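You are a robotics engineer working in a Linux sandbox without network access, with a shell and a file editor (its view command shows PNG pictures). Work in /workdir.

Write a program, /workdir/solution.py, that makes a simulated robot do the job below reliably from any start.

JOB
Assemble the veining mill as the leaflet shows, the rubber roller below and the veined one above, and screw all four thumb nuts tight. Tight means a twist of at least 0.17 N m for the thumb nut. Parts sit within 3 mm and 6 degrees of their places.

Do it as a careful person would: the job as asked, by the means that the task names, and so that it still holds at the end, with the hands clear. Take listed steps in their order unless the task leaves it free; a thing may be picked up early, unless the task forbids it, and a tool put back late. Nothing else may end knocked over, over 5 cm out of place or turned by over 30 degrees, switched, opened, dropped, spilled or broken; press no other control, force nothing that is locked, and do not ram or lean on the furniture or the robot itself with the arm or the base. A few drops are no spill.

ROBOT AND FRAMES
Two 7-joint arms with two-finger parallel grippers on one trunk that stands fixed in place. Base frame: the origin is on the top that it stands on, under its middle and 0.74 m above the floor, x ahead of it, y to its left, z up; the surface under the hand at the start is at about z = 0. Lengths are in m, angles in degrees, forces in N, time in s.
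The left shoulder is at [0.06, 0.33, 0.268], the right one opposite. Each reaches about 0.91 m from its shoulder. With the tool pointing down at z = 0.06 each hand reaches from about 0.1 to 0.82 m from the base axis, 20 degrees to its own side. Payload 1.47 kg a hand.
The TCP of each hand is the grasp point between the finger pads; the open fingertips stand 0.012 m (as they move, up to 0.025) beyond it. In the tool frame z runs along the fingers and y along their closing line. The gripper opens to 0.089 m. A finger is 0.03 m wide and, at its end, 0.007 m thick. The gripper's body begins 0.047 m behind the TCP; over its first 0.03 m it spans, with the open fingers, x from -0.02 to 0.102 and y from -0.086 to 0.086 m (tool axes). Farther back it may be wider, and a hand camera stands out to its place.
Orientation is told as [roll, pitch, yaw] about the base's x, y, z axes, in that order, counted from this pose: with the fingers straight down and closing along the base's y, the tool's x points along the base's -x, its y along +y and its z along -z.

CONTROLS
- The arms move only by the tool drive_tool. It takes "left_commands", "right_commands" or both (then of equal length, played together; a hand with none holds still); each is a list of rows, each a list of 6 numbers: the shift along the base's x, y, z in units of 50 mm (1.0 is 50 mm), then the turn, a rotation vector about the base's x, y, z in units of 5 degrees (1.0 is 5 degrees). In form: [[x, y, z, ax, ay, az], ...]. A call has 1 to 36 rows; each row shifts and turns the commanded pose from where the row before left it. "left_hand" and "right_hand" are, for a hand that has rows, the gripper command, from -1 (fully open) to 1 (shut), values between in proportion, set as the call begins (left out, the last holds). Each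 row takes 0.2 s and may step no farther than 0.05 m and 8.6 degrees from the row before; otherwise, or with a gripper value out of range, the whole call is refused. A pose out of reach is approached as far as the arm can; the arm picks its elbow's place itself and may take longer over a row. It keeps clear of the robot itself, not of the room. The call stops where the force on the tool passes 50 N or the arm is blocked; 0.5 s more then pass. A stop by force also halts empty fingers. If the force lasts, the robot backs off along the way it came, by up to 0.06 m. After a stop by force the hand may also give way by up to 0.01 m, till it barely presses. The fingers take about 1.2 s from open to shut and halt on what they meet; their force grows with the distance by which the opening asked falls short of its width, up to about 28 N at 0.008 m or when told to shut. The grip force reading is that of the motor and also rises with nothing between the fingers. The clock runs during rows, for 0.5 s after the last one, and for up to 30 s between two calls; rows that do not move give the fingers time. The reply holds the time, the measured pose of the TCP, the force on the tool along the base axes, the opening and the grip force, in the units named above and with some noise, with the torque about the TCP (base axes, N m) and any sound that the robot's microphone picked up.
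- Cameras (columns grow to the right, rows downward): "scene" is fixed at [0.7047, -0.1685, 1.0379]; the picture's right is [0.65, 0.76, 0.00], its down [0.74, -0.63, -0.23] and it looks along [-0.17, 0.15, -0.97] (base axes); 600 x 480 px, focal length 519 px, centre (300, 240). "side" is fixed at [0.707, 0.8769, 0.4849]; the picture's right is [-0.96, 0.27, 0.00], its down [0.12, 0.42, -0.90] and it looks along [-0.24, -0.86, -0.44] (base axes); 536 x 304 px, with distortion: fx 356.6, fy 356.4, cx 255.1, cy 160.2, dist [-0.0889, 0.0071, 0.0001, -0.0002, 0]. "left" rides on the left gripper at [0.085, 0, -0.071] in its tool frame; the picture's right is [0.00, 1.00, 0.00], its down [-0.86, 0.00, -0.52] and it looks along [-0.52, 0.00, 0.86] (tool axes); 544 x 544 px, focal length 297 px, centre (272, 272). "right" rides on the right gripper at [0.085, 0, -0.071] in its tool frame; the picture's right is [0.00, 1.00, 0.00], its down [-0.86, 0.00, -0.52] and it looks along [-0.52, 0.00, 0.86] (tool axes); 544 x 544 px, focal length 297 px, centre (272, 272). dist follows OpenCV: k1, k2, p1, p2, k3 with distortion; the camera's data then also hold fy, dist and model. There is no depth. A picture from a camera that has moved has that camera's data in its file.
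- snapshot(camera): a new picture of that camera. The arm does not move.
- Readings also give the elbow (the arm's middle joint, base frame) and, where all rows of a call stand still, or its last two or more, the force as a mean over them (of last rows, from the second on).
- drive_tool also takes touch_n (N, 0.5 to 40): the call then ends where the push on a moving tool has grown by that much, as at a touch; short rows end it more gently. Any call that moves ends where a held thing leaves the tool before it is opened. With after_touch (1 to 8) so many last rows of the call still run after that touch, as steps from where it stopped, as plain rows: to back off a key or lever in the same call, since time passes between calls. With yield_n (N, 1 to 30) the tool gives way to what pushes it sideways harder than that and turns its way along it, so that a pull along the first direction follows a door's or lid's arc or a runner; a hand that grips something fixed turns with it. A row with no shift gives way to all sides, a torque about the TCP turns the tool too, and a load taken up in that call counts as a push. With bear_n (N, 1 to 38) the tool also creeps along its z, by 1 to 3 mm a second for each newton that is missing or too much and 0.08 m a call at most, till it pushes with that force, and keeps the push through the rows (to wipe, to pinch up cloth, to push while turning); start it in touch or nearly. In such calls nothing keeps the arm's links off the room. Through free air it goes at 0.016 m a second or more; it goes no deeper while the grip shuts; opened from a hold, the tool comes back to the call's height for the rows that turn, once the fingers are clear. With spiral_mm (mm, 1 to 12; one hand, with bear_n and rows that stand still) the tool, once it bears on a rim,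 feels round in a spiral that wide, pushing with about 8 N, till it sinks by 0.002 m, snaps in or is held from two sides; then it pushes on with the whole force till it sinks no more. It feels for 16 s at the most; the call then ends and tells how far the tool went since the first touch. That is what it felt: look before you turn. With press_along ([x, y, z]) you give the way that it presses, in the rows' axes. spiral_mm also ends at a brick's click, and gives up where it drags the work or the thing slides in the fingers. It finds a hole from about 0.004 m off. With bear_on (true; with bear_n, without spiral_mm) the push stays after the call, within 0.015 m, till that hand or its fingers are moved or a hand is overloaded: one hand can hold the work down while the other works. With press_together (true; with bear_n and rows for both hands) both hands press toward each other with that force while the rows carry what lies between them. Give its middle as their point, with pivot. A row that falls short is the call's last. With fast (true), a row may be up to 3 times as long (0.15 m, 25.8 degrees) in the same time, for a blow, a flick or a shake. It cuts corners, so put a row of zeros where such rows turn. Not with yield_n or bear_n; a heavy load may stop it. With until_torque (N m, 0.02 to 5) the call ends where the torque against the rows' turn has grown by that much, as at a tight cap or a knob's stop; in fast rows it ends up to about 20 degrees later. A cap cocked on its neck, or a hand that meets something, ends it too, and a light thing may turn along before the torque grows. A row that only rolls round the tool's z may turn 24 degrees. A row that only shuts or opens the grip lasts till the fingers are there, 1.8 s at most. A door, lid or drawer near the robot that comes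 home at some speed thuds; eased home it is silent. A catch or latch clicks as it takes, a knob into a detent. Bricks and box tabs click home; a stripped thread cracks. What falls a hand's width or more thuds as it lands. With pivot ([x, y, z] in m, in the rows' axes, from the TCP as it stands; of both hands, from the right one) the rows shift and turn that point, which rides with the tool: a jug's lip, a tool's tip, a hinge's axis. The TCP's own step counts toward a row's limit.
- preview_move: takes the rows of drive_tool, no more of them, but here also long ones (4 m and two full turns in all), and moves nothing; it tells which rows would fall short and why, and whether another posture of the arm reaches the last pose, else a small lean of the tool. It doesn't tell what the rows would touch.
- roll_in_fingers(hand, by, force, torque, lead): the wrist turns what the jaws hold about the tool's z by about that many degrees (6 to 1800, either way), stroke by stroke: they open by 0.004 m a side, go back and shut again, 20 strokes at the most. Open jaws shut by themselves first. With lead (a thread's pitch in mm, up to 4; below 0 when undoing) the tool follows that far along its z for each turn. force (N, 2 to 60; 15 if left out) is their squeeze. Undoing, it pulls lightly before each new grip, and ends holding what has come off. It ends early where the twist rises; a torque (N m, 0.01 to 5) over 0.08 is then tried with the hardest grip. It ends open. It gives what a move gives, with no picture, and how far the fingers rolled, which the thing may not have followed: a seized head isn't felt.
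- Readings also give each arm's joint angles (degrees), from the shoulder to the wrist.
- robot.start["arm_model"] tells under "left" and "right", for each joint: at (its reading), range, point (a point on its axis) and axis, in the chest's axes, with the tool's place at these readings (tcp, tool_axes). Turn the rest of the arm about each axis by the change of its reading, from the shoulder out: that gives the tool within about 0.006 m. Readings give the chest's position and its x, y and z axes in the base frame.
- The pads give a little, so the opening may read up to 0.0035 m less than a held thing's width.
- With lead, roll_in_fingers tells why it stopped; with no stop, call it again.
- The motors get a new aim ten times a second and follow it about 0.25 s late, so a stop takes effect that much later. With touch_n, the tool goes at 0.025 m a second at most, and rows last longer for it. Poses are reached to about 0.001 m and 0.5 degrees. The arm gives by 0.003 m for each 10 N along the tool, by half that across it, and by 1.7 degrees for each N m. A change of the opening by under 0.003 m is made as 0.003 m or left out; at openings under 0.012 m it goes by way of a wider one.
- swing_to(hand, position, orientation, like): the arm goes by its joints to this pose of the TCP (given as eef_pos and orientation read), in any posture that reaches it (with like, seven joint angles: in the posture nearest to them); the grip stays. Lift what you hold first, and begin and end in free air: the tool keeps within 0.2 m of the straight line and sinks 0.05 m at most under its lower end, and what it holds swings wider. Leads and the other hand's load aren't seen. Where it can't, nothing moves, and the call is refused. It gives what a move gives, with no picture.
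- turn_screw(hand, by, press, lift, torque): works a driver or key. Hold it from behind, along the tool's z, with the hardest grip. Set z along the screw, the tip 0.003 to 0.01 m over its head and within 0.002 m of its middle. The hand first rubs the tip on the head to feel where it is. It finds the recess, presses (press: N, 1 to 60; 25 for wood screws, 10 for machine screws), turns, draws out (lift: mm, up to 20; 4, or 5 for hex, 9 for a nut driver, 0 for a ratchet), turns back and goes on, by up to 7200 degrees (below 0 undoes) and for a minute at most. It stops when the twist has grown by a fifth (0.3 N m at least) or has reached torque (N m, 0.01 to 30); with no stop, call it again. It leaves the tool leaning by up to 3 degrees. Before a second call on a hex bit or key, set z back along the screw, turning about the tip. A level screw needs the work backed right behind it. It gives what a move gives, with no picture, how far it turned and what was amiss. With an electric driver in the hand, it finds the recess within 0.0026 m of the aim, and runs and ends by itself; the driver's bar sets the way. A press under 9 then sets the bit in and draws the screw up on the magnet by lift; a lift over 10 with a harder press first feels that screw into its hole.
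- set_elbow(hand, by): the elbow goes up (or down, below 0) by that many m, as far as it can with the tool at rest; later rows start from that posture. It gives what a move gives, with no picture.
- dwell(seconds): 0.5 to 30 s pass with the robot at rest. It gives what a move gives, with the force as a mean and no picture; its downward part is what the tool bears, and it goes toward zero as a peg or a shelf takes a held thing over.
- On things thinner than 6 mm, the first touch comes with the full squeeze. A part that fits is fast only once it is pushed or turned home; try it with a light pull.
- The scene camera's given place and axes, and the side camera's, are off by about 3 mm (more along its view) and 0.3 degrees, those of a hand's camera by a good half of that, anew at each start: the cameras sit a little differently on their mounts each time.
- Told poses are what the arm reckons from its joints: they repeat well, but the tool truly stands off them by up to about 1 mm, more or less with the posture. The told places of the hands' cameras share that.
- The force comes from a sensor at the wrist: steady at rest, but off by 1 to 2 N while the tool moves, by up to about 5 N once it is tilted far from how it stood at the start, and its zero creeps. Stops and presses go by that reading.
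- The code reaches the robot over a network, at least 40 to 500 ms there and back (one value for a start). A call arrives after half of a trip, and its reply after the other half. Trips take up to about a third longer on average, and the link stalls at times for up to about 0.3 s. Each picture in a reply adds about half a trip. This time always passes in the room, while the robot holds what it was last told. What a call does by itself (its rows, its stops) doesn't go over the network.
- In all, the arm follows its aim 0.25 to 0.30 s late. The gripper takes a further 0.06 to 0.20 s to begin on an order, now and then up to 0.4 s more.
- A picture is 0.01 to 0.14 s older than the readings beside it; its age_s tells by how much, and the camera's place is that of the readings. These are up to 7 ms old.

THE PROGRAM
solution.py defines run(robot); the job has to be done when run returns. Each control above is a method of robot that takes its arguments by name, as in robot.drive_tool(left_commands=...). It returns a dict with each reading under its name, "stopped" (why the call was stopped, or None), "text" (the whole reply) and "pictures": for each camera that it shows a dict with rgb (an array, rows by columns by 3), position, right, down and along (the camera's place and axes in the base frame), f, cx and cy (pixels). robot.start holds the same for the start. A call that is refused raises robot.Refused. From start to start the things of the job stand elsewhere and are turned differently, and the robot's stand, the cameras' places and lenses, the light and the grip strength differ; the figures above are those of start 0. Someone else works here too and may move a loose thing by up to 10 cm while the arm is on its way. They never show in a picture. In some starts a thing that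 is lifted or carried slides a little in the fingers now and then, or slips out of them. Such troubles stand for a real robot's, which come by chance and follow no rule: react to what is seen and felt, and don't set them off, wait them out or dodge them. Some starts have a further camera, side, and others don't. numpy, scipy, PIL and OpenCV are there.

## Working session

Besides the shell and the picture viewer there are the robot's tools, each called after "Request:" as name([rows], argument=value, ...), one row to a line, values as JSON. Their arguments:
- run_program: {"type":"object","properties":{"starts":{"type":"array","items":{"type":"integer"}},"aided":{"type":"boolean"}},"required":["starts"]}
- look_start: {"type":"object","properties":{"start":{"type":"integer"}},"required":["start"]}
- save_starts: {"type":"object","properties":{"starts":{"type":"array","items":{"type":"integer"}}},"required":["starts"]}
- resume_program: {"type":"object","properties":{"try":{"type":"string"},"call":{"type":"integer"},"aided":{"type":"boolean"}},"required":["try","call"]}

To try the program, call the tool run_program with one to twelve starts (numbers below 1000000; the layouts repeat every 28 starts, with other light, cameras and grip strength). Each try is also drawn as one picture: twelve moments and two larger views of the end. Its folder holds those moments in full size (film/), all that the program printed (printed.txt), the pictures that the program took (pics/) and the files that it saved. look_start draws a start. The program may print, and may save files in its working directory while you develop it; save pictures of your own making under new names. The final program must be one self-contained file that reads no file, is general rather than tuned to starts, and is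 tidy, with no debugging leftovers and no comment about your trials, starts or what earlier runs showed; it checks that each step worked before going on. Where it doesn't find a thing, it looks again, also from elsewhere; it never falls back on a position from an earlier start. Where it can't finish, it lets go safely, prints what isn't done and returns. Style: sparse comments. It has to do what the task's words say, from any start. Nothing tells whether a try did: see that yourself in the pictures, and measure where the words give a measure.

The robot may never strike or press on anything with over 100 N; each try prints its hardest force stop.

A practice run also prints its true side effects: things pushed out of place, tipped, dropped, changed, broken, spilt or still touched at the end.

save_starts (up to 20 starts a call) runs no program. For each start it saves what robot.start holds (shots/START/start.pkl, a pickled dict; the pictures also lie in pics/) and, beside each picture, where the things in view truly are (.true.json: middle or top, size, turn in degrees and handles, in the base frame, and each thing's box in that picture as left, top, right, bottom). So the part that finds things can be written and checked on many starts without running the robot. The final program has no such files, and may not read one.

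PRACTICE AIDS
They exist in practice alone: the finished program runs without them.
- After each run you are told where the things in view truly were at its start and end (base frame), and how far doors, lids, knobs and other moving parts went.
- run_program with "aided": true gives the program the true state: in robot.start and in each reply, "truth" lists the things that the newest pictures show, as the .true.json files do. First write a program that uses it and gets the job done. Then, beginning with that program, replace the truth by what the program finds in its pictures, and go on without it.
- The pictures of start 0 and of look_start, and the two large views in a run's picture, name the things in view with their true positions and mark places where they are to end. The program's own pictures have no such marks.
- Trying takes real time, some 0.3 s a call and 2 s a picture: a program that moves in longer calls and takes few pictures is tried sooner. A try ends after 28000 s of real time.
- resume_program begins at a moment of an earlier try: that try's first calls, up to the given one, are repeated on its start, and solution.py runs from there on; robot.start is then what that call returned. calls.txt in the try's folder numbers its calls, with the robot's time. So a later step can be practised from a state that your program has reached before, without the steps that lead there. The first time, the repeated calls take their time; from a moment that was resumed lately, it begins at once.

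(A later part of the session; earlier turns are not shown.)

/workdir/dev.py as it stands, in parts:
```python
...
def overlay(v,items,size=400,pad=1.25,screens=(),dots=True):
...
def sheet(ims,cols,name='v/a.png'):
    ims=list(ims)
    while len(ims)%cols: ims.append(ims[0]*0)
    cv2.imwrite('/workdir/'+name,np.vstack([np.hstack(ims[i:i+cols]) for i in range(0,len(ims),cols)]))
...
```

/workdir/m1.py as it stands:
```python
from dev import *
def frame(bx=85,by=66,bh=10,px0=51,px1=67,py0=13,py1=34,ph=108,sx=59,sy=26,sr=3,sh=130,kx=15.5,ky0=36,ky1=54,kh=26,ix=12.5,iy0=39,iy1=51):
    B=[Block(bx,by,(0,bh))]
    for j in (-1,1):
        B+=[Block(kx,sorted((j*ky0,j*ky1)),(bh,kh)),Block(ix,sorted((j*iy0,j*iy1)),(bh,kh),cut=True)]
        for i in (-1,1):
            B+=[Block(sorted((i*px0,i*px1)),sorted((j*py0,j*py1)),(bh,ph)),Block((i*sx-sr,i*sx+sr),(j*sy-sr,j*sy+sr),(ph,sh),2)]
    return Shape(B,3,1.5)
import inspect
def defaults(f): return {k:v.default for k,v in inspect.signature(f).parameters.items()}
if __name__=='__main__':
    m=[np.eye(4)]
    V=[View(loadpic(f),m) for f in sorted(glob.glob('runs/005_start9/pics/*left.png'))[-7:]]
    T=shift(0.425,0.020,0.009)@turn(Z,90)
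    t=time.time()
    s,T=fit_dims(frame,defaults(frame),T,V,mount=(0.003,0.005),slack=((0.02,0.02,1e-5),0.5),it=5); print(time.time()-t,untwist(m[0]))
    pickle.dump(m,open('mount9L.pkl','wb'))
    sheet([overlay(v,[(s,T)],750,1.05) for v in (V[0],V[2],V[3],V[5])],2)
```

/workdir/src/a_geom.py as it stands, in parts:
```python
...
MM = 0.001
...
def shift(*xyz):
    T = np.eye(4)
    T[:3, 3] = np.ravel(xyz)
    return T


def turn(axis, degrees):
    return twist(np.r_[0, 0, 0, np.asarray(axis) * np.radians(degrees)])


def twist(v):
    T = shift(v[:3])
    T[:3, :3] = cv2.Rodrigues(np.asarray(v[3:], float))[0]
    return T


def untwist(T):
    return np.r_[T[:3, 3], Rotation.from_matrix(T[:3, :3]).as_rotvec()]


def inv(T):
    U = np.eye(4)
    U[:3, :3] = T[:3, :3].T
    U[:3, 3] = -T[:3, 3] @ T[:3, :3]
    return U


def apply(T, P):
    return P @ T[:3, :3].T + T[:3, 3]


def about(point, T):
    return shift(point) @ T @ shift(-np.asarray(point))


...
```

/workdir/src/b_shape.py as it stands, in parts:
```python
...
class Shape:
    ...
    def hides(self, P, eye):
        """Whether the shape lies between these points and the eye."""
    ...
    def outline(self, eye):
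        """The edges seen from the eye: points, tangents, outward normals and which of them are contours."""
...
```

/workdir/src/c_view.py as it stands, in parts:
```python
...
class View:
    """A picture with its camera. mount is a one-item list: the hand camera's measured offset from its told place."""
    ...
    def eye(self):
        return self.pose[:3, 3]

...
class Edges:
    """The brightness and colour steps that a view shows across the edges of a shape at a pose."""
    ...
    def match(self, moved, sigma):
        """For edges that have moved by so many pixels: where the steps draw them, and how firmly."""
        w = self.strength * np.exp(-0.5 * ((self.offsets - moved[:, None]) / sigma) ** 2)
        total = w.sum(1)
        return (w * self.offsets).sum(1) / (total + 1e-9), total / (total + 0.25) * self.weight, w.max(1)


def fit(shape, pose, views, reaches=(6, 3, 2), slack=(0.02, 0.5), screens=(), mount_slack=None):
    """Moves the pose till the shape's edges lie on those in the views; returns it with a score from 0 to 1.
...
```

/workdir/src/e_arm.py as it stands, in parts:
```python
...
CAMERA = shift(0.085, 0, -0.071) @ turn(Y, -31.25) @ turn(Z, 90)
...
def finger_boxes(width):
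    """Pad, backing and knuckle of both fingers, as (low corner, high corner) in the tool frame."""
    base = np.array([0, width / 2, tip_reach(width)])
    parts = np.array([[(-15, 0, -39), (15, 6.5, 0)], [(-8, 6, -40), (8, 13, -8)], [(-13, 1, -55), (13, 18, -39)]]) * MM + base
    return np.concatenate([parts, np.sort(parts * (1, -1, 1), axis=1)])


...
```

Request:
run_program(starts=[28,30,31,32,35,40,49,55], aided=true)

```text
start 28: the program ran to its end; ended at 106 s after 84 calls; force stops 0; side effects: none; picture: runs/012_start28/film.png
truly, at the start (base frame, m): feed plate middle [0.475, -0.294, 0.036], turned 54.0 degrees; bottom bearing middle [0.613, 0.19, 0.022], turned -36.0 degrees; middle bearing middle [0.368, 0.407, 0.03], turned 125.0 degrees; top bearing middle [0.327, 0.062, 0.02], turned 36.0 degrees; spring pad middle [0.522, 0.117, 0.015], turned -145.0 degrees; yoke bar middle [0.634, 0.345, 0.014], turned -22.0 degrees; feed plate middle [0.602, 0.082, 0.036], turned 34.0 degrees; bottom bearing middle [0.56, 0.425, 0.022], turned 114.0 degrees; middle bearing middle [0.393, 0.202, 0.03], turned 99.0 degrees; top bearing middle [0.321, 0.198, 0.02], turned -13.0 degrees; spring pad middle [0.292, 0.318, 0.015], turned 29.0 degrees; yoke bar middle [0.433, 0.385, 0.014], turned 36.0 degrees; rubber roller middle [0.478, -0.129, 0.029], turned -4.0 degrees; veined roller middle [0.622, -0.225, 0.033], turned 103.0 degrees; thumb nut middle [0.579, 0.34, 0.017], turned 158.0 degrees; thumb nut middle [0.311, 0.366, 0.017], turned -17.0 degrees
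truly, at the end (base frame, m): feed plate middle [0.475, -0.294, 0.036], turned 54.0 degrees; bottom bearing middle [0.613, 0.19, 0.022], turned -36.0 degrees; middle bearing middle [0.368, 0.407, 0.03], turned 125.0 degrees; top bearing middle [0.327, 0.062, 0.02], turned 36.0 degrees; spring pad middle [0.522, 0.117, 0.015], turned -145.0 degrees; yoke bar middle [0.634, 0.345, 0.014], turned -22.0 degrees; feed plate middle [0.602, 0.082, 0.036], turned 34.0 degrees; bottom bearing middle [0.56, 0.425, 0.022], turned 114.0 degrees; middle bearing middle [0.393, 0.202, 0.03], turned 99.0 degrees; top bearing middle [0.321, 0.198, 0.02], turned -13.0 degrees; spring pad middle [0.292, 0.318, 0.015], turned 29.0 degrees; yoke bar middle [0.433, 0.385, 0.014], turned 36.0 degrees; rubber roller middle [0.478, -0.129, 0.029], turned -4.0 degrees; veined roller middle [0.622, -0.225, 0.033], turned 103.0 degrees; thumb nut middle [0.579, 0.34, 0.017], turned 158.0 degrees; thumb nut middle [0.311, 0.366, 0.017], turned -17.0 degrees

start 30: the program ran to its end; ended at 102 s after 92 calls; force stops 0; side effects: none; picture: runs/012_start30/film.png
truly, at the start (base frame, m): feed plate middle [0.348, -0.243, 0.036], turned 167.0 degrees; bottom bearing middle [0.508, 0.289, 0.022], turned -68.0 degrees; middle bearing middle [0.429, 0.209, 0.03], turned -109.0 degrees; top bearing middle [0.431, 0.16, 0.02], turned -119.0 degrees; spring pad middle [0.626, 0.248, 0.015], turned -42.0 degrees; yoke bar middle [0.336, 0.182, 0.014], turned 5.0 degrees; feed plate middle [0.611, 0.063, 0.036], turned -133.0 degrees; bottom bearing middle [0.584, 0.296, 0.022], turned 111.0 degrees; middle bearing middle [0.404, 0.267, 0.03], turned -173.0 degrees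; top bearing middle [0.298, 0.389, 0.02], turned -117.0 degrees; spring pad middle [0.515, 0.42, 0.015], turned -92.0 degrees; yoke bar middle [0.6, 0.41, 0.014], turned -86.0 degrees; rubber roller middle [0.579, -0.164, 0.029], turned 119.0 degrees; veined roller middle [0.46, -0.321, 0.029], turned -92.0 degrees; thumb nut middle [0.324, 0.269, 0.017], turned -152.0 degrees; thumb nut middle [0.356, 0.444, 0.012], turned -179.0 degrees
truly, at the end (base frame, m): feed plate middle [0.348, -0.243, 0.036], turned 167.0 degrees; bottom bearing middle [0.508, 0.289, 0.022], turned -68.0 degrees; middle bearing middle [0.429, 0.209, 0.03], turned -109.0 degrees; top bearing middle [0.431, 0.16, 0.02], turned -119.0 degrees; spring pad middle [0.626, 0.248, 0.015], turned -42.0 degrees; yoke bar middle [0.336, 0.182, 0.014], turned 5.0 degrees; feed plate middle [0.611, 0.063, 0.036], turned -133.0 degrees; bottom bearing middle [0.584, 0.296, 0.022], turned 111.0 degrees; middle bearing middle [0.404, 0.267, 0.03], turned -173.0 degrees; top bearing middle [0.298, 0.389, 0.02], turned -117.0 degrees; spring pad middle [0.515, 0.42, 0.015], turned -92.0 degrees; yoke bar middle [0.6, 0.41, 0.014], turned -86.0 degrees; rubber roller middle [0.587, -0.16, 0.029], turned 119.0 degrees; veined roller middle [0.463, -0.321, 0.029], turned -91.0 degrees; thumb nut middle [0.324, 0.269, 0.017], turned -152.0 degrees; thumb nut middle [0.356, 0.444, 0.012], turned -179.0 degrees

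start 31: the program ran to its end; ended at 110 s after 93 calls; force stops 0; side effects: none; picture: runs/012_start31/film.png
truly, at the start (base frame, m): feed plate middle [0.411, -0.114, 0.036], turned -24.0 degrees; bottom bearing middle [0.606, 0.391, 0.022], turned -27.0 degrees; middle bearing middle [0.524, 0.15, 0.03], turned -138.0 degrees; top bearing middle [0.634, 0.203, 0.02], turned -27.0 degrees; spring pad middle [0.497, 0.32, 0.015], turned 43.0 degrees; yoke bar middle [0.305, 0.296, 0.014], turned -73.0 degrees; feed plate middle [0.536, 0.392, 0.036], turned -49.0 degrees; bottom bearing middle [0.412, 0.388, 0.022], turned 36.0 degrees; middle bearing middle [0.537, 0.052, 0.03], turned -1.0 degrees; top bearing middle [0.399, 0.161, 0.02], turned -54.0 degrees; spring pad middle [0.445, 0.445, 0.008], turned 12.0 degrees; yoke bar middle [0.322, 0.403, 0.014], turned -30.0 degrees; rubber roller middle [0.594, -0.243, 0.029], turned 67.0 degrees; veined roller middle [0.428, -0.261, 0.033], turned 136.0 degrees; thumb nut middle [0.331, 0.174, 0.017], turned 51.0 degrees; thumb nut middle [0.451, 0.331, 0.017], turned -121.0 degrees
truly, at the end (base frame, m): feed plate middle [0.411, -0.114, 0.036], turned -24.0 degrees; bottom bearing middle [0.606, 0.391, 0.022], turned -27.0 degrees; middle bearing middle [0.524, 0.15, 0.03], turned -138.0 degrees; top bearing middle [0.634, 0.203, 0.02], turned -27.0 degrees; spring pad middle [0.497, 0.32, 0.015], turned 43.0 degrees; yoke bar middle [0.305, 0.296, 0.014], turned -73.0 degrees; feed plate middle [0.536, 0.392, 0.036], turned -49.0 degrees; bottom bearing middle [0.412, 0.388, 0.022], turned 36.0 degrees; middle bearing middle [0.537, 0.052, 0.03], turned -1.0 degrees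; top bearing middle [0.399, 0.161, 0.02], turned -54.0 degrees; spring pad middle [0.445, 0.445, 0.008], turned 12.0 degrees; yoke bar middle [0.322, 0.403, 0.014], turned -30.0 degrees; rubber roller middle [0.594, -0.243, 0.029], turned 67.0 degrees; veined roller middle [0.428, -0.261, 0.033], turned 136.0 degrees; thumb nut middle [0.331, 0.174, 0.017], turned 51.0 degrees; thumb nut middle [0.451, 0.331, 0.017], turned -121.0 degrees

start 32: the program ran to its end; ended at 129 s after 108 calls; force stops 0; side effects: none; picture: runs/012_start32/film.png
truly, at the start (base frame, m): feed plate middle [0.566, 0.196, 0.036], turned -76.0 degrees; bottom bearing middle [0.516, 0.323, 0.022], turned 93.0 degrees; middle bearing middle [0.639, 0.289, 0.026], turned -103.0 degrees; top bearing middle [0.431, 0.236, 0.02], turned -92.0 degrees; spring pad middle [0.625, 0.166, 0.015], turned 99.0 degrees; yoke bar middle [0.317, 0.265, 0.014], turned -73.0 degrees; feed plate middle [0.599, -0.103, 0.036], turned -155.0 degrees; bottom bearing middle [0.35, 0.385, 0.022], turned 137.0 degrees; middle bearing middle [0.326, 0.198, 0.03], turned 117.0 degrees; top bearing middle [0.536, 0.444, 0.015], turned -88.0 degrees; spring pad middle [0.269, 0.379, 0.008], turned 165.0 degrees; yoke bar middle [0.398, 0.424, 0.014], turned 4.0 degrees; rubber roller middle [0.592, -0.304, 0.029], turned -67.0 degrees; veined roller middle [0.453, -0.166, 0.033], turned 90.0 degrees; thumb nut middle [0.356, 0.327, 0.017], turned 83.0 degrees; thumb nut middle [0.627, 0.392, 0.017], turned 106.0 degrees
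truly, at the end (base frame, m): feed plate middle [0.566, 0.196, 0.036], turned -76.0 degrees; bottom bearing middle [0.516, 0.323, 0.022], turned 93.0 degrees; middle bearing middle [0.639, 0.289, 0.026], turned -103.0 degrees; top bearing middle [0.431, 0.236, 0.02], turned -92.0 degrees; spring pad middle [0.625, 0.166, 0.015], turned 99.0 degrees; yoke bar middle [0.317, 0.265, 0.014], turned -73.0 degrees; feed plate middle [0.599, -0.103, 0.036], turned -155.0 degrees; bottom bearing middle [0.35, 0.385, 0.022], turned 137.0 degrees; middle bearing middle [0.326, 0.198, 0.03], turned 117.0 degrees; top bearing middle [0.536, 0.444, 0.015], turned -88.0 degrees; spring pad middle [0.269, 0.379, 0.008], turned 165.0 degrees; yoke bar middle [0.398, 0.424, 0.014], turned 4.0 degrees; rubber roller middle [0.592, -0.304, 0.029], turned -67.0 degrees; veined roller middle [0.453, -0.166, 0.033], turned 90.0 degrees; thumb nut middle [0.356, 0.327, 0.017], turned 83.0 degrees; thumb nut middle [0.627, 0.392, 0.017], turned 106.0 degrees

start 35: the program ran to its end; ended at 105 s after 92 calls; force stops 0; side effects: none; picture: runs/012_start35/film.png
truly, at the start (base frame, m): feed plate middle [0.626, -0.023, 0.036], turned 104.0 degrees; bottom bearing middle [0.59, -0.123, 0.022], turned -52.0 degrees; middle bearing middle [0.535, -0.021, 0.03], turned 117.0 degrees; top bearing middle [0.579, 0.265, 0.02], turned -17.0 degrees; spring pad middle [0.31, 0.023, 0.015], turned -18.0 degrees; yoke bar middle [0.448, 0.376, 0.014], turned 178.0 degrees; feed plate middle [0.6, 0.063, 0.036], turned 167.0 degrees; bottom bearing middle [0.336, 0.239, 0.022], turned -53.0 degrees; middle bearing middle [0.547, 0.13, 0.03], turned -9.0 degrees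; top bearing middle [0.486, 0.379, 0.02], turned -179.0 degrees; spring pad middle [0.632, 0.326, 0.015], turned 47.0 degrees; yoke bar middle [0.386, 0.441, 0.009], turned 37.0 degrees; rubber roller middle [0.486, -0.324, 0.029], turned -87.0 degrees; veined roller middle [0.415, -0.234, 0.043], turned 90.0 degrees; thumb nut middle [0.517, 0.187, 0.017], turned -138.0 degrees; thumb nut middle [0.448, 0.187, 0.017], turned -58.0 degrees
truly, at the end (base frame, m): feed plate middle [0.626, -0.023, 0.036], turned 104.0 degrees; bottom bearing middle [0.59, -0.123, 0.022], turned -52.0 degrees; middle bearing middle [0.535, -0.021, 0.03], turned 117.0 degrees; top bearing middle [0.579, 0.265, 0.02], turned -17.0 degrees; spring pad middle [0.31, 0.023, 0.015], turned -18.0 degrees; yoke bar middle [0.448, 0.376, 0.014], turned 178.0 degrees; feed plate middle [0.6, 0.063, 0.036], turned 167.0 degrees; bottom bearing middle [0.336, 0.239, 0.022], turned -53.0 degrees; middle bearing middle [0.547, 0.13, 0.03], turned -9.0 degrees; top bearing middle [0.486, 0.379, 0.02], turned -179.0 degrees; spring pad middle [0.632, 0.326, 0.015], turned 47.0 degrees; yoke bar middle [0.386, 0.441, 0.009], turned 37.0 degrees; rubber roller middle [0.495, -0.324, 0.029], turned -87.0 degrees; veined roller middle [0.415, -0.234, 0.043], turned 90.0 degrees; thumb nut middle [0.517, 0.187, 0.017], turned -138.0 degrees; thumb nut middle [0.448, 0.187, 0.017], turned -58.0 degrees

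start 40: the program ran to its end; ended at 143 s after 93 calls; force stops 0; side effects: none; picture: runs/012_start40/film.png
truly, at the start (base frame, m): feed plate middle [0.549, -0.02, 0.036], turned -166.0 degrees; bottom bearing middle [0.568, 0.275, 0.022], turned -160.0 degrees; middle bearing middle [0.433, 0.371, 0.03], turned 1.0 degrees; top bearing middle [0.55, 0.153, 0.02], turned 24.0 degrees; spring pad middle [0.623, 0.259, 0.015], turned -139.0 degrees; yoke bar middle [0.461, 0.155, 0.014], turned 167.0 degrees; feed plate middle [0.622, 0.12, 0.036], turned -109.0 degrees; bottom bearing middle [0.504, 0.227, 0.022], turned -50.0 degrees; middle bearing middle [0.342, 0.187, 0.03], turned 138.0 degrees; top bearing middle [0.284, 0.28, 0.017], turned -106.0 degrees; spring pad middle [0.629, 0.211, 0.015], turned 51.0 degrees; yoke bar middle [0.299, 0.373, 0.014], turned 162.0 degrees; rubber roller middle [0.582, -0.13, 0.029], turned 160.0 degrees; veined roller middle [0.415, -0.234, 0.043], turned 90.0 degrees; thumb nut middle [0.404, 0.439, 0.011], turned -73.0 degrees; thumb nut middle [0.423, 0.271, 0.017], turned -124.0 degrees
truly, at the end (base frame, m): feed plate middle [0.549, -0.02, 0.036], turned -166.0 degrees; bottom bearing middle [0.568, 0.275, 0.022], turned -160.0 degrees; middle bearing middle [0.402, 0.319, 0.03], turned 6.0 degrees; top bearing middle [0.55, 0.153, 0.02], turned 24.0 degrees; spring pad middle [0.623, 0.259, 0.015], turned -139.0 degrees; yoke bar middle [0.461, 0.155, 0.014], turned 167.0 degrees; feed plate middle [0.622, 0.12, 0.036], turned -109.0 degrees; bottom bearing middle [0.504, 0.227, 0.022], turned -50.0 degrees; middle bearing middle [0.342, 0.187, 0.03], turned 138.0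 degrees; top bearing middle [0.284, 0.28, 0.017], turned -106.0 degrees; spring pad middle [0.629, 0.211, 0.015], turned 51.0 degrees; yoke bar middle [0.299, 0.373, 0.014], turned 162.0 degrees; rubber roller middle [0.585, -0.121, 0.029], turned 160.0 degrees; veined roller middle [0.415, -0.234, 0.043], turned 90.0 degrees; thumb nut middle [0.404, 0.439, 0.011], turned -73.0 degrees; thumb nut middle [0.423, 0.271, 0.017], turned -124.0 degrees

start 49: the program ran to its end; ended at 138 s after 100 calls; force stops 0; side effects: none; picture: runs/012_start49/film.png
truly, at the start (base frame, m): feed plate middle [0.541, -0.056, 0.036], turned 125.0 degrees; bottom bearing middle [0.382, -0.103, 0.022], turned -132.0 degrees; middle bearing middle [0.615, 0.055, 0.03], turned -34.0 degrees; top bearing middle [0.658, 0.373, 0.012], turned -143.0 degrees; spring pad middle [0.536, 0.383, 0.015], turned 150.0 degrees; yoke bar middle [0.289, 0.311, 0.014], turned 4.0 degrees; feed plate middle [0.544, 0.116, 0.036], turned 68.0 degrees; bottom bearing middle [0.642, -0.022, 0.02], turned -139.0 degrees; middle bearing middle [0.443, 0.365, 0.03], turned -174.0 degrees; top bearing middle [0.323, -0.027, 0.02], turned -164.0 degrees; spring pad middle [0.354, 0.13, 0.015], turned -23.0 degrees; yoke bar middle [0.483, 0.228, 0.014], turned 98.0 degrees; rubber roller middle [0.581, -0.245, 0.029], turned 166.0 degrees; veined roller middle [0.365, -0.262, 0.033], turned -167.0 degrees; thumb nut middle [0.327, 0.219, 0.017], turned 51.0 degrees; thumb nut middle [0.552, 0.313, 0.017], turned 102.0 degrees
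truly, at the end (base frame, m): feed plate middle [0.541, -0.056, 0.036], turned 125.0 degrees; bottom bearing middle [0.382, -0.103, 0.022], turned -132.0 degrees; middle bearing middle [0.615, 0.055, 0.03], turned -34.0 degrees; top bearing middle [0.658, 0.373, 0.012], turned -143.0 degrees; spring pad middle [0.536, 0.383, 0.015], turned 150.0 degrees; yoke bar middle [0.289, 0.311, 0.014], turned 4.0 degrees; feed plate middle [0.544, 0.116, 0.036], turned 68.0 degrees; bottom bearing middle [0.642, -0.022, 0.02], turned -139.0 degrees; middle bearing middle [0.443, 0.365, 0.03], turned -174.0 degrees; top bearing middle [0.323, -0.027, 0.02], turned -164.0 degrees; spring pad middle [0.354, 0.13, 0.015], turned -23.0 degrees; yoke bar middle [0.483, 0.228, 0.014], turned 98.0 degrees; rubber roller middle [0.583, -0.236, 0.029], turned 166.0 degrees; veined roller middle [0.365, -0.26, 0.033], turned -167.0 degrees; thumb nut middle [0.327, 0.219, 0.017], turned 51.0 degrees; thumb nut middle [0.552, 0.313, 0.017], turned 102.0 degrees

start 55: the program ran to its end; ended at 116 s after 92 calls; force stops 0; side effects: none; picture: runs/012_start55/film.png
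truly, at the start (base frame, m): feed plate middle [0.598, -0.234, 0.036], turned -87.0 degrees; bottom bearing middle [0.543, 0.451, 0.012], turned -110.0 degrees; middle bearing middle [0.383, 0.212, 0.03], turned 46.0 degrees; top bearing middle [0.528, -0.09, 0.02], turned 172.0 degrees; spring pad middle [0.526, 0.01, 0.015], turned -113.0 degrees; yoke bar middle [0.307, 0.364, 0.014], turned -5.0 degrees; feed plate middle [0.536, 0.237, 0.036], turned -122.0 degrees; bottom bearing middle [0.547, 0.149, 0.022], turned -77.0 degrees; middle bearing middle [0.618, 0.292, 0.03], turned 23.0 degrees; top bearing middle [0.615, 0.221, 0.02], turned -81.0 degrees; spring pad middle [0.327, 0.085, 0.015], turned -147.0 degrees; yoke bar middle [0.435, 0.416, 0.014], turned 140.0 degrees; rubber roller middle [0.562, -0.369, 0.029], turned -13.0 degrees; veined roller middle [0.392, -0.249, 0.033], turned -2.0 degrees; thumb nut middle [0.606, 0.15, 0.017], turned -150.0 degrees; thumb nut middle [0.399, 0.152, 0.017], turned 140.0 degrees
truly, at the end (base frame, m): feed plate middle [0.598, -0.234, 0.036], turned -87.0 degrees; bottom bearing middle [0.543, 0.451, 0.012], turned -110.0 degrees; middle bearing middle [0.383, 0.212, 0.03], turned 46.0 degrees; top bearing middle [0.528, -0.09, 0.02], turned 172.0 degrees; spring pad middle [0.526, 0.01, 0.015], turned -113.0 degrees; yoke bar middle [0.307, 0.364, 0.014], turned -5.0 degrees; feed plate middle [0.536, 0.237, 0.036], turned -122.0 degrees; bottom bearing middle [0.547, 0.149, 0.022], turned -77.0 degrees; middle bearing middle [0.618, 0.292, 0.03], turned 23.0 degrees; top bearing middle [0.615, 0.221, 0.02], turned -81.0 degrees; spring pad middle [0.327, 0.085, 0.015], turned -147.0 degrees;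 yoke bar middle [0.435, 0.416, 0.014], turned 140.0 degrees; rubber roller middle [0.562, -0.369, 0.029], turned -13.0 degrees; veined roller middle [0.392, -0.249, 0.033], turned -2.0 degrees; thumb nut middle [0.606, 0.15, 0.017], turned -150.0 degrees; thumb nut middle [0.399, 0.152, 0.017], turned 140.0 degrees
```

```bash
cd /workdir && cat > data.py <<'E'
from dev import *
RUNS={29:'runs/011_start29',**{s:f'runs/012_start{s}' for s in (28,30,31,32,35,40,49,55)}}
def screens_for(T,w):
    s=[(T, lo - 1.5 * MM, hi + 1.5 * MM) for lo, hi in finger_boxes(w)]
    s.append((T, np.array([-0.02, -0.09, -0.15]), np.array([0.03, 0.09, -0.042]))); return s
def load(s):
    D=pickle.load(open(glob.glob('/workdir/'+RUNS[s]+'/**/rec.pkl',recursive=True)[0],'rb')); M={'left':[np.eye(4)],'right':[np.eye(4)]}; V=[]
    for r in D['rec']:
        p=dict(r['pic']); p['rgb']=cv2.imdecode(p['rgb'],1)
        v=View(p,M[r['hand']],screens_for(r['tool'],r['width'])); v.tool,v.width,v.tag,v.hand,v.truth=r['tool'],r['width'],r['tag'],r['hand'],r['truth']; V.append(v)
    return V,M,D['truth']
E
ls runs/012_start32; python - <<'E'
from data import *
V,M,T=load(32)
for v in V[:12]: print(v.hand,v.tag[0],untwist(inv(v.tool@CAMERA)@v.told)*[1e3,1e3,1e3,57,57,57])
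print(len(T))
sheet([cv2.resize(v.rgb[:,:,::-1],(380,380),interpolation=cv2.INTER_AREA) for v in V if v.tag[0]=='survey'],4)
E
head -12 runs/012_start32/log.txt
```

```text
calls.txt
film
film.png
log.txt
pics
printed.txt
rec.pkl
solution.py
left survey [ 0.2    -0.1347  1.0086  0.1221  0.0098  0.0106]
left survey [ 0.4701 -0.3467  1.2437  0.1349  0.0291  0.0167]
left survey [-0.1594 -0.2142  1.1921  0.1402  0.0802 -0.0899]
left survey [ 0.397  -0.4884  1.2129  0.0504  0.0763  0.0103]
left survey [ 0.4194 -0.1736  1.241   0.0595  0.0268 -0.0316]
left survey [ 0.419  -0.5679  1.3975  0.0711  0.0151 -0.0164]
left frame [ 0.2782 -0.8787  0.8698  0.1645 -0.0078  0.019 ]
left frame [ 0.6    -0.2205  1.0916  0.0905 -0.0352  0.039 ]
left frame [-0.378  -0.0573  1.251   0.0521  0.0053  0.0103]
left close [-0.278  -0.3994  1.0437  0.0931 -0.0338  0.0368]
left close [ 0.4223 -0.1253  0.9775  0.0697  0.0337  0.0398]
left close [ 0.0612 -0.5383  0.9628  0.2042  0.1105 -0.1518]
16
right [ 0.38 -0.3   0.3 ] [  5. -31.   0. 134.  -0.  77.   5.] [  4.  -31.1   0.9 133.7   0.6  77.2   4.6] None 3.7
left [0.356 0.4   0.218] [-15. -40.   0. 155.   2.  57. -16.] [-14.  -39.8  -0.5 154.7   1.9  57.5 -15.3] None 6.9
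left [0.536 0.4   0.218] [ -9.  -3.   0. 124.   2.  51. -10.] [-11.6  -2.7   2.7 123.9   1.7  51.1 -10. ] None 9.5
left [0.536 0.24  0.218] [ 11.  -2.   0. 123.  -2.  51.  12.] [ -1.8  -2.1  13.  123.2  -1.4  51.2  11.8] None 11.2
left [0.356 0.24  0.218] [ 19. -39.   0. 154.  -3.  57.  20.] [ 17.9 -38.3   0.8 153.8  -2.6  57.1  19.6] None 13.9
left [0.356 0.08  0.218] [ 43. -20.   0. 140.  -7.  54.  47.] [ 40.8 -19.6   1.9 139.9  -5.9  54.   45.7] None 16.3
left [0.536 0.08  0.218] [ 29.   8.   0. 111.  -5.  54.  32.] [ 33.4   8.3  -4.5 110.5  -4.   54.4  31. ] None 18.8
left [0.425 0.02  0.2  ] [ 40.   3.   0. 118.   0.  59. -50.] [ 34.3   3.4   6.2 117.7  -0.5  58.8 -49.3] None 22.3
left [0.425 0.02  0.2  ] [ 40.   3.   0. 118.   0.  59.  40.] [ 35.6   3.4   4.8 117.8  -0.4  58.8  40.6] None 25.2
left [0.425 0.02  0.2  ] [ 40.   3.   0. 118.   0.  59. 130.] [ 36.9   3.3   3.5 118.   -0.3  58.6 130.7] None 28.1
left [0.639 0.289 0.2  ] [ 4. 22.  0. 92.  0. 65. 94.] [ 4.8 22.4 -0.8 92.4  0.2 65.2 94. ] None 30.7
left [0.536 0.444 0.2  ] [ -13.    5.    0.  115.    0.   59. -103.] [-1.410e+01  5.500e+00  6.000e-01  1.151e+02 -1.000e-01  5.970e+01
```

View /workdir/v/a.png

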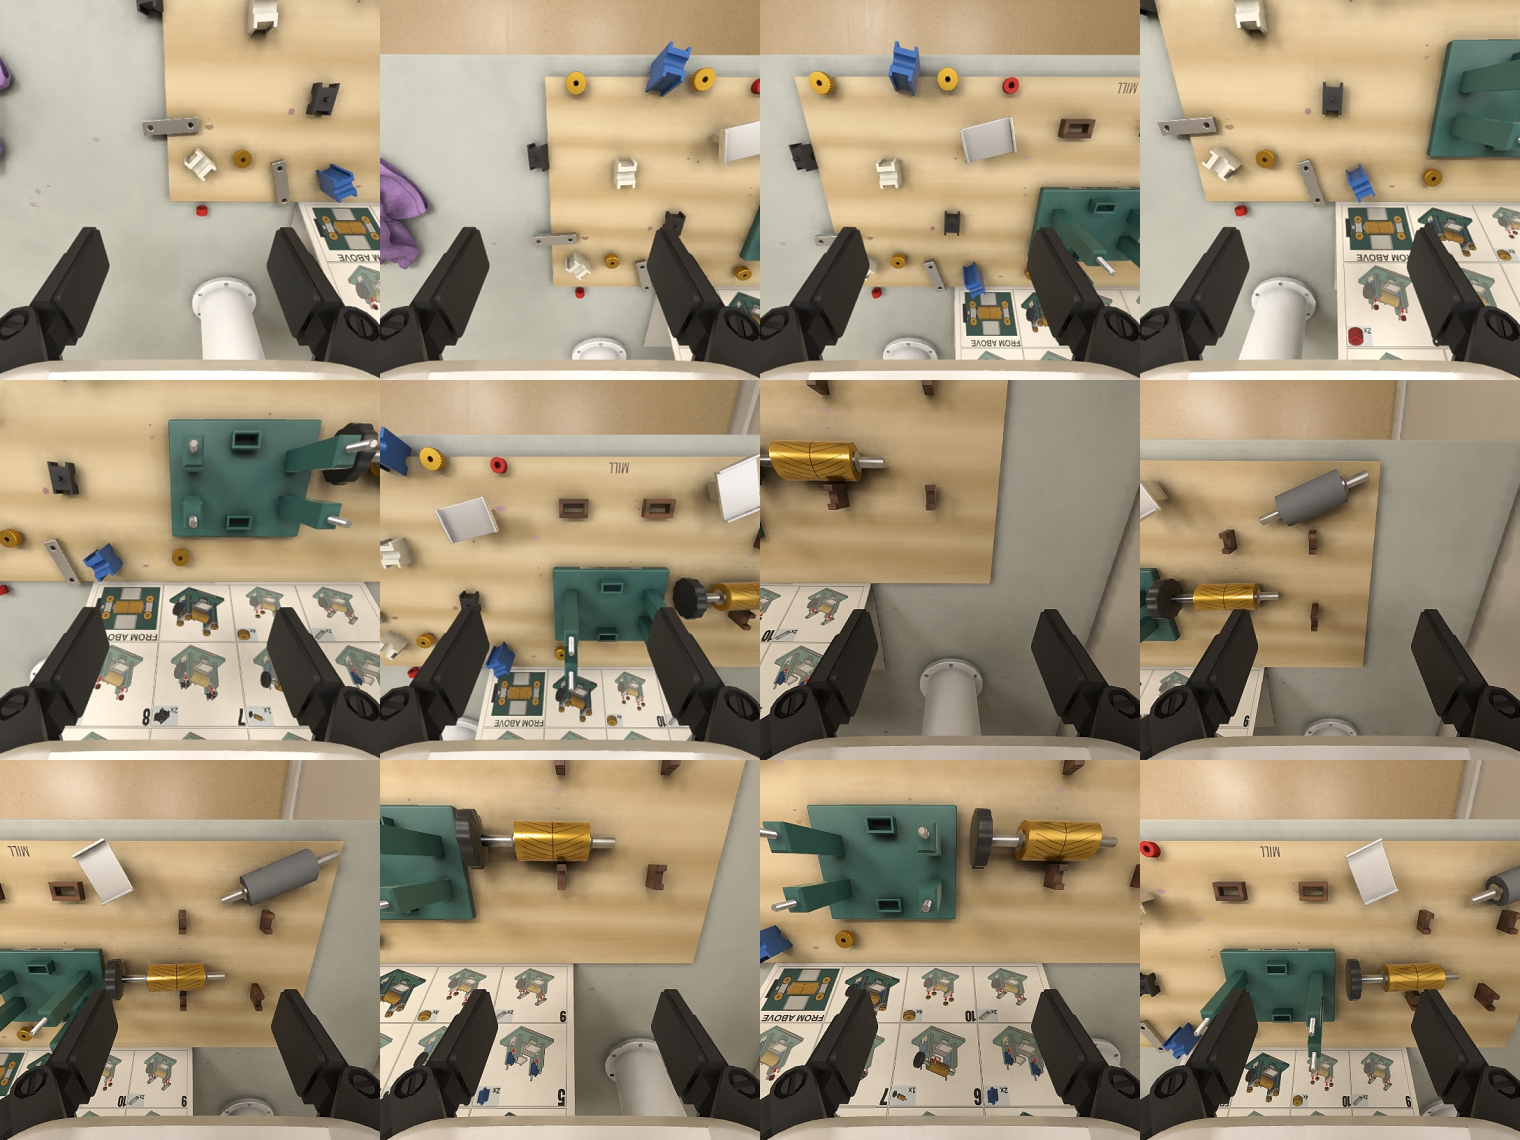

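```bash
cd /workdir && cat > t.py <<'E'
from data import *
from m1 import frame,defaults
FR=frame(bh=12,py0=13.5,py1=35.5,sh=132,ky0=36.5,ky1=53.5,kh=29,ix=12.4,iy0=39.6,iy1=50.4)
out={}
for s in RUNS:
    V,M,Tr=load(s); r=[]
    for h in ('left','right'):
        W=[v for v in V if v.hand==h and v.tag[0] in('frame','survey')]
        T=shift(0.425,0.020,0.009)@turn(Z,90); t=time.time()
        T,sc=fit(FR,T,W,(10,6,4,2,2),(0.02,0.3),mount_slack=(0.003,0.005))
        print(s,h,round(sc,2),T[:3,3],Rotation.from_matrix(T[:3,:3]).as_euler('xyz',degrees=True).round(2),(untwist(M[h][0])*[1e3,1e3,1e3,57,57,57]).round(2),round(time.time()-t,1)); r.append(T)
    out[s]=(M,r)
pickle.dump(out,open('calib.pkl','wb'))
E
python t.py
```

```text
29 left 0.45 [0.4245 0.0202 0.0094] [-0.17 -0.78 90.  ] [ 2.36  0.87 -3.84  0.25 -0.36 -0.27] 0.7
29 right 0.48 [0.4244 0.0201 0.0109] [-0.09  0.34 90.08] [-0.72  1.81 -2.46  0.07  0.29  0.14] 0.3
28 left 0.5 [0.4263 0.0209 0.0133] [-0.29 -0.4  90.06] [ 0.32  4.19 -5.33  0.09 -0.06 -0.01] 0.3
28 right 0.46 [0.4262 0.0214 0.0124] [-0.24  0.41 89.99] [-1.75  2.94 -4.32  0.22  0.37  0.23] 0.3
30 left 0.51 [0.4257 0.0194 0.0132] [-0.22 -0.4  89.97] [ 0.22  2.83 -5.39  0.14 -0.12 -0.31] 0.3
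30 right 0.53 [0.4247 0.0194 0.0114] [-0.08  0.33 90.08] [-0.59  2.15 -5.67  0.19  0.47 -0.02] 0.3
31 left 0.49 [0.4252 0.0203 0.0077] [-0.1  -0.61 89.88] [ 2.8   0.73 -4.38  0.12 -0.08 -0.03] 0.3
31 right 0.49 [0.4257 0.0198 0.0103] [-0.06  0.44 90.08] [-2.64  2.01 -3.2   0.18  0.4   0.07] 0.2
32 left 0.5 [0.4253 0.019  0.012 ] [-0.16 -0.37 89.89] [ 1.91  2.11 -2.02  0.17 -0.19 -0.26] 0.3
32 right 0.52 [0.4243 0.0197 0.0108] [-0.03  0.39 90.01] [-4.14  0.38 -4.35  0.37  0.34  0.1 ] 0.3
35 left 0.47 [0.4246 0.0197 0.0074] [-0.23 -0.51 89.76] [ 1.4   0.26 -2.35  0.05 -0.25  0.06] 0.3
35 right 0.48 [0.4249 0.0205 0.0092] [-0.07  0.36 90.09] [-1.41  1.87 -4.06  0.24  0.19 -0.03] 0.3
40 left 0.41 [0.424  0.0213 0.0084] [-0.23 -0.88 89.92] [ 1.36  1.85 -1.95  0.22 -0.49 -0.1 ] 0.3
40 right 0.41 [0.4263 0.0201 0.0082] [-0.18  0.4  90.02] [-2.22  0.21 -2.76  0.1   0.25  0.06] 0.3
49 left 0.45 [0.4258 0.0195 0.0116] [-0.25 -0.49 89.95] [ 1.7   1.6  -3.51  0.38 -0.21 -0.1 ] 0.2
49 right 0.51 [0.4249 0.0194 0.0084] [-0.1   0.35 90.15] [-0.97  1.52 -1.88  0.37  0.34  0.03] 0.2
55 left 0.5 [0.4253 0.02   0.0082] [-0.06 -0.52 89.89] [ 2.61  3.2   0.77  0.3  -0.27 -0.01] 0.3
55 right 0.51 [0.4254 0.0188 0.0097] [ 0.03  0.46 90.07] [-0.65  0.9  -4.5   0.33  0.43  0.23] 0.3
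```

```bash
cd /workdir && cat >> dev.py <<'E'
def joint(make,dims,groups,free=None,reaches=(4,3,2,2),slack=(0.02,0.5),mount=(0.003,0.005),viewslack=None,quiet=False):
    """groups: list of [pose, views]; each group has its own pose, mounts are shared by identity; dims shared"""
    dims=dict(dims); free=list(dims) if free is None else free
    mounts=[]
    for g in groups:
        for v in g[1]:
            if not any(v.mount is m for m in mounts): mounts.append(v.mount)
    nd,ng,nm=len(free),len(groups),len(mounts); n=nd+6*ng+6*nm
    sl=np.r_[np.ones(nd)*2,np.tile(np.r_[slack[0]*np.ones(3),slack[1]*np.ones(3)],ng),np.tile(np.repeat(mount or (1e-7,1e-7),3),nm)]
    for reach in reaches:
        sh=make(**dims); others=[make(**{**dims,k:dims[k]+1e-5}) for k in free]
        sh.hides(np.zeros((1,3)),np.ones(3))
        for o in others: o.grid=sh.grid
        E=[]
        for gi,(pose,views) in enumerate(groups):
            for v in views:
                e=Edges(v,sh,pose,reach)
                if not e.count: continue
                cols=[]; eye=apply(inv(pose),v.eye); loc=apply(inv(pose),e.points)
                from scipy.spatial import cKDTree
                for o in others:
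                    P=o.points if not any(b.axis is not None for b in o.solids) else o.outline(eye)[0]
                    d=P[cKDTree(P).query(loc)[1]]-loc; d[np.linalg.norm(d,axis=1)>1e-6]=0
                    cols.append(((d@pose[:3,:3].T)*e.by_pose[:,:3]).sum(1)/1e-5)
                mi=[v.mount is m for m in mounts].index(True)
                idx=np.r_[np.arange(nd),nd+6*gi+np.arange(6),nd+6*ng+6*mi+np.arange(6)]
                E.append((e,np.hstack([np.array(cols).T.reshape(e.count,-1),e.by_pose,e.by_mount]),idx))
        gone=np.zeros(n)
        if mount: gone[nd+6*ng:]=np.concatenate([untwist(m[0]) for m in mounts])
        st=np.zeros(n)
        for sigma in np.maximum(reach*np.array([.6,.5,.4,.33,.3]),0.6):
            H=np.diag(sl**-2.); b=-gone/sl**2
            for e,J,idx in E:
                aim,w,_=e.match(J@st[idx],sigma); w=w/(2*sigma)**2
                H[np.ix_(idx,idx)]+=J.T@(J*w[:,None]); b[idx]+=J.T@(w*aim)
            st=np.linalg.solve(H,b)
        sc=np.mean(np.concatenate([e.match(J@st[idx],0.9)[2] for e,J,idx in E]))
        for k,d in zip(free,st): dims[k]+=d
        for gi,g in enumerate(groups): g[0]=about(apply(g[0],sh.mid),twist(st[nd+6*gi:][:6]))@g[0]
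        if mount:
            for mi,m in enumerate(mounts): m[0]=m[0]@twist(st[nd+6*ng+6*mi:][:6])
    print({k:round(float(v),2) for k,v in dims.items()},round(sc,3))
    return make(**dims),dims
def pp(T): return np.r_[T[:3,3]*1e3,Rotation.from_matrix(T[:3,:3]).as_euler('xyz',degrees=True)].round(2)
E
cat > t.py <<'E'
from data import *
from m1 import frame,defaults
d=defaults(frame); d.update(bh=12,py0=13.5,py1=35.5,sh=132,ky0=36.5,ky1=53.5,kh=29,ix=12.4,iy0=39.6,iy1=50.4)
G=[];MM_=[]
for s in RUNS:
    V,M,Tr=load(s)
    for h in ('left','right'):
        W=[v for v in V if v.hand==h and v.tag[0] in('frame','survey')]
        G.append([shift(0.425,0.020,0.009)@turn(Z,90),W]); MM_.append((s,h,M[h]))
    del V
sh,d=joint(frame,d,G,reaches=(8,6,4,3,2,2,2),slack=((0.02,0.02,1e-6),(1e-6,1e-6,0.1)))
for g,(s,h,m) in zip(G,MM_): print(s,h,pp(g[0]),pp(m[0]))
print(np.mean([pp(m[0]) for s,h,m in MM_[::2]],0),np.mean([pp(m[0]) for s,h,m in MM_[1::2]],0))
g=G[8]
sheet([overlay(v,[(sh,g[0])],750,1.05) for v in g[1][-3:]]+[overlay(g[1][-2],[(sh,g[0])],750,1.05,dots=False)],2)
E
python t.py
```

```text
{'bx': 84.45, 'by': 65.46, 'bh': 10.91, 'px0': 50.02, 'px1': 65.91, 'py0': 13.41, 'py1': 34.86, 'ph': 105.16, 'sx': 58.09, 'sy': 26.05, 'sr': 2.4, 'sh': 129.62, 'kx': 14.54, 'ky0': 37.12, 'ky1': 51.28, 'kh': 26.05, 'ix': 14.51, 'iy0': 36.86, 'iy1': 51.54} 0.549
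29 left [424.44  20.09   9.    -0.    -0.    90.02] [ 1.   -2.07 -0.68 -0.09 -0.06 -0.11]
29 right [424.38  19.86   9.    -0.    -0.    90.04] [ 0.68 -1.58  2.59 -0.22 -0.05 -0.02]
28 left [426.11  20.89   9.    -0.     0.    90.03] [-0.94 -0.55  1.75 -0.26  0.25  0.2 ]
28 right [426.13  21.2    9.    -0.    -0.    90.  ] [-0.49 -1.55  1.72 -0.17  0.1   0.05]
30 left [425.58  19.67   9.    -0.     0.    89.98] [-0.93 -2.1   1.57 -0.25  0.15 -0.13]
30 right [424.66  19.31   9.    -0.     0.    90.03] [ 1.16 -1.24  0.14 -0.04  0.05 -0.17]
31 left [425.16  20.21   9.    -0.    -0.    89.97] [ 1.5  -1.29 -2.18 -0.21  0.25  0.07]
31 right [425.8   19.75   9.     0.     0.    90.  ] [-1.11 -0.99  1.44 -0.08  0.03 -0.07]
32 left [425.26  18.97   9.    -0.     0.    89.92] [ 0.61 -1.97  3.98 -0.17  0.14 -0.12]
32 right [424.4   19.72   9.     0.     0.    89.89] [-2.31 -3.13  1.34  0.05 -0.11 -0.01]
35 left [424.55  19.65   9.    -0.     0.    89.85] [ 0.08 -1.5  -0.7  -0.26  0.08  0.12]
35 right [424.94  20.43   9.    -0.    -0.    90.01] [ 0.45 -0.55 -0.27 -0.03 -0.26 -0.16]
40 left [423.93  21.15   9.    -0.    -0.    89.99] [-0.39 -0.53  0.44 -0.08 -0.13  0.03]
40 right [426.1   20.1    9.    -0.     0.    89.89] [-0.58 -1.46 -0.07 -0.1  -0.12 -0.01]
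49 left [425.7   19.61   9.    -0.    -0.    89.98] [ 0.21 -2.31  2.12  0.04  0.14  0.05]
49 right [424.91  19.34   9.    -0.    -0.    90.04] [ 0.59 -0.83  1.32  0.03 -0.05 -0.03]
55 left [425.34  19.91   9.    -0.     0.    89.93] [1.19 1.17 3.34 0.04 0.09 0.1 ]
55 right [425.48  18.84   9.     0.     0.    89.95] [ 1.12 -1.82  0.09  0.07 -0.02  0.12]
[ 0.2589 -1.2389  1.0711 -0.1378  0.1011  0.0233] [-0.0544 -1.4611  0.9222 -0.0544 -0.0478 -0.0333]
```

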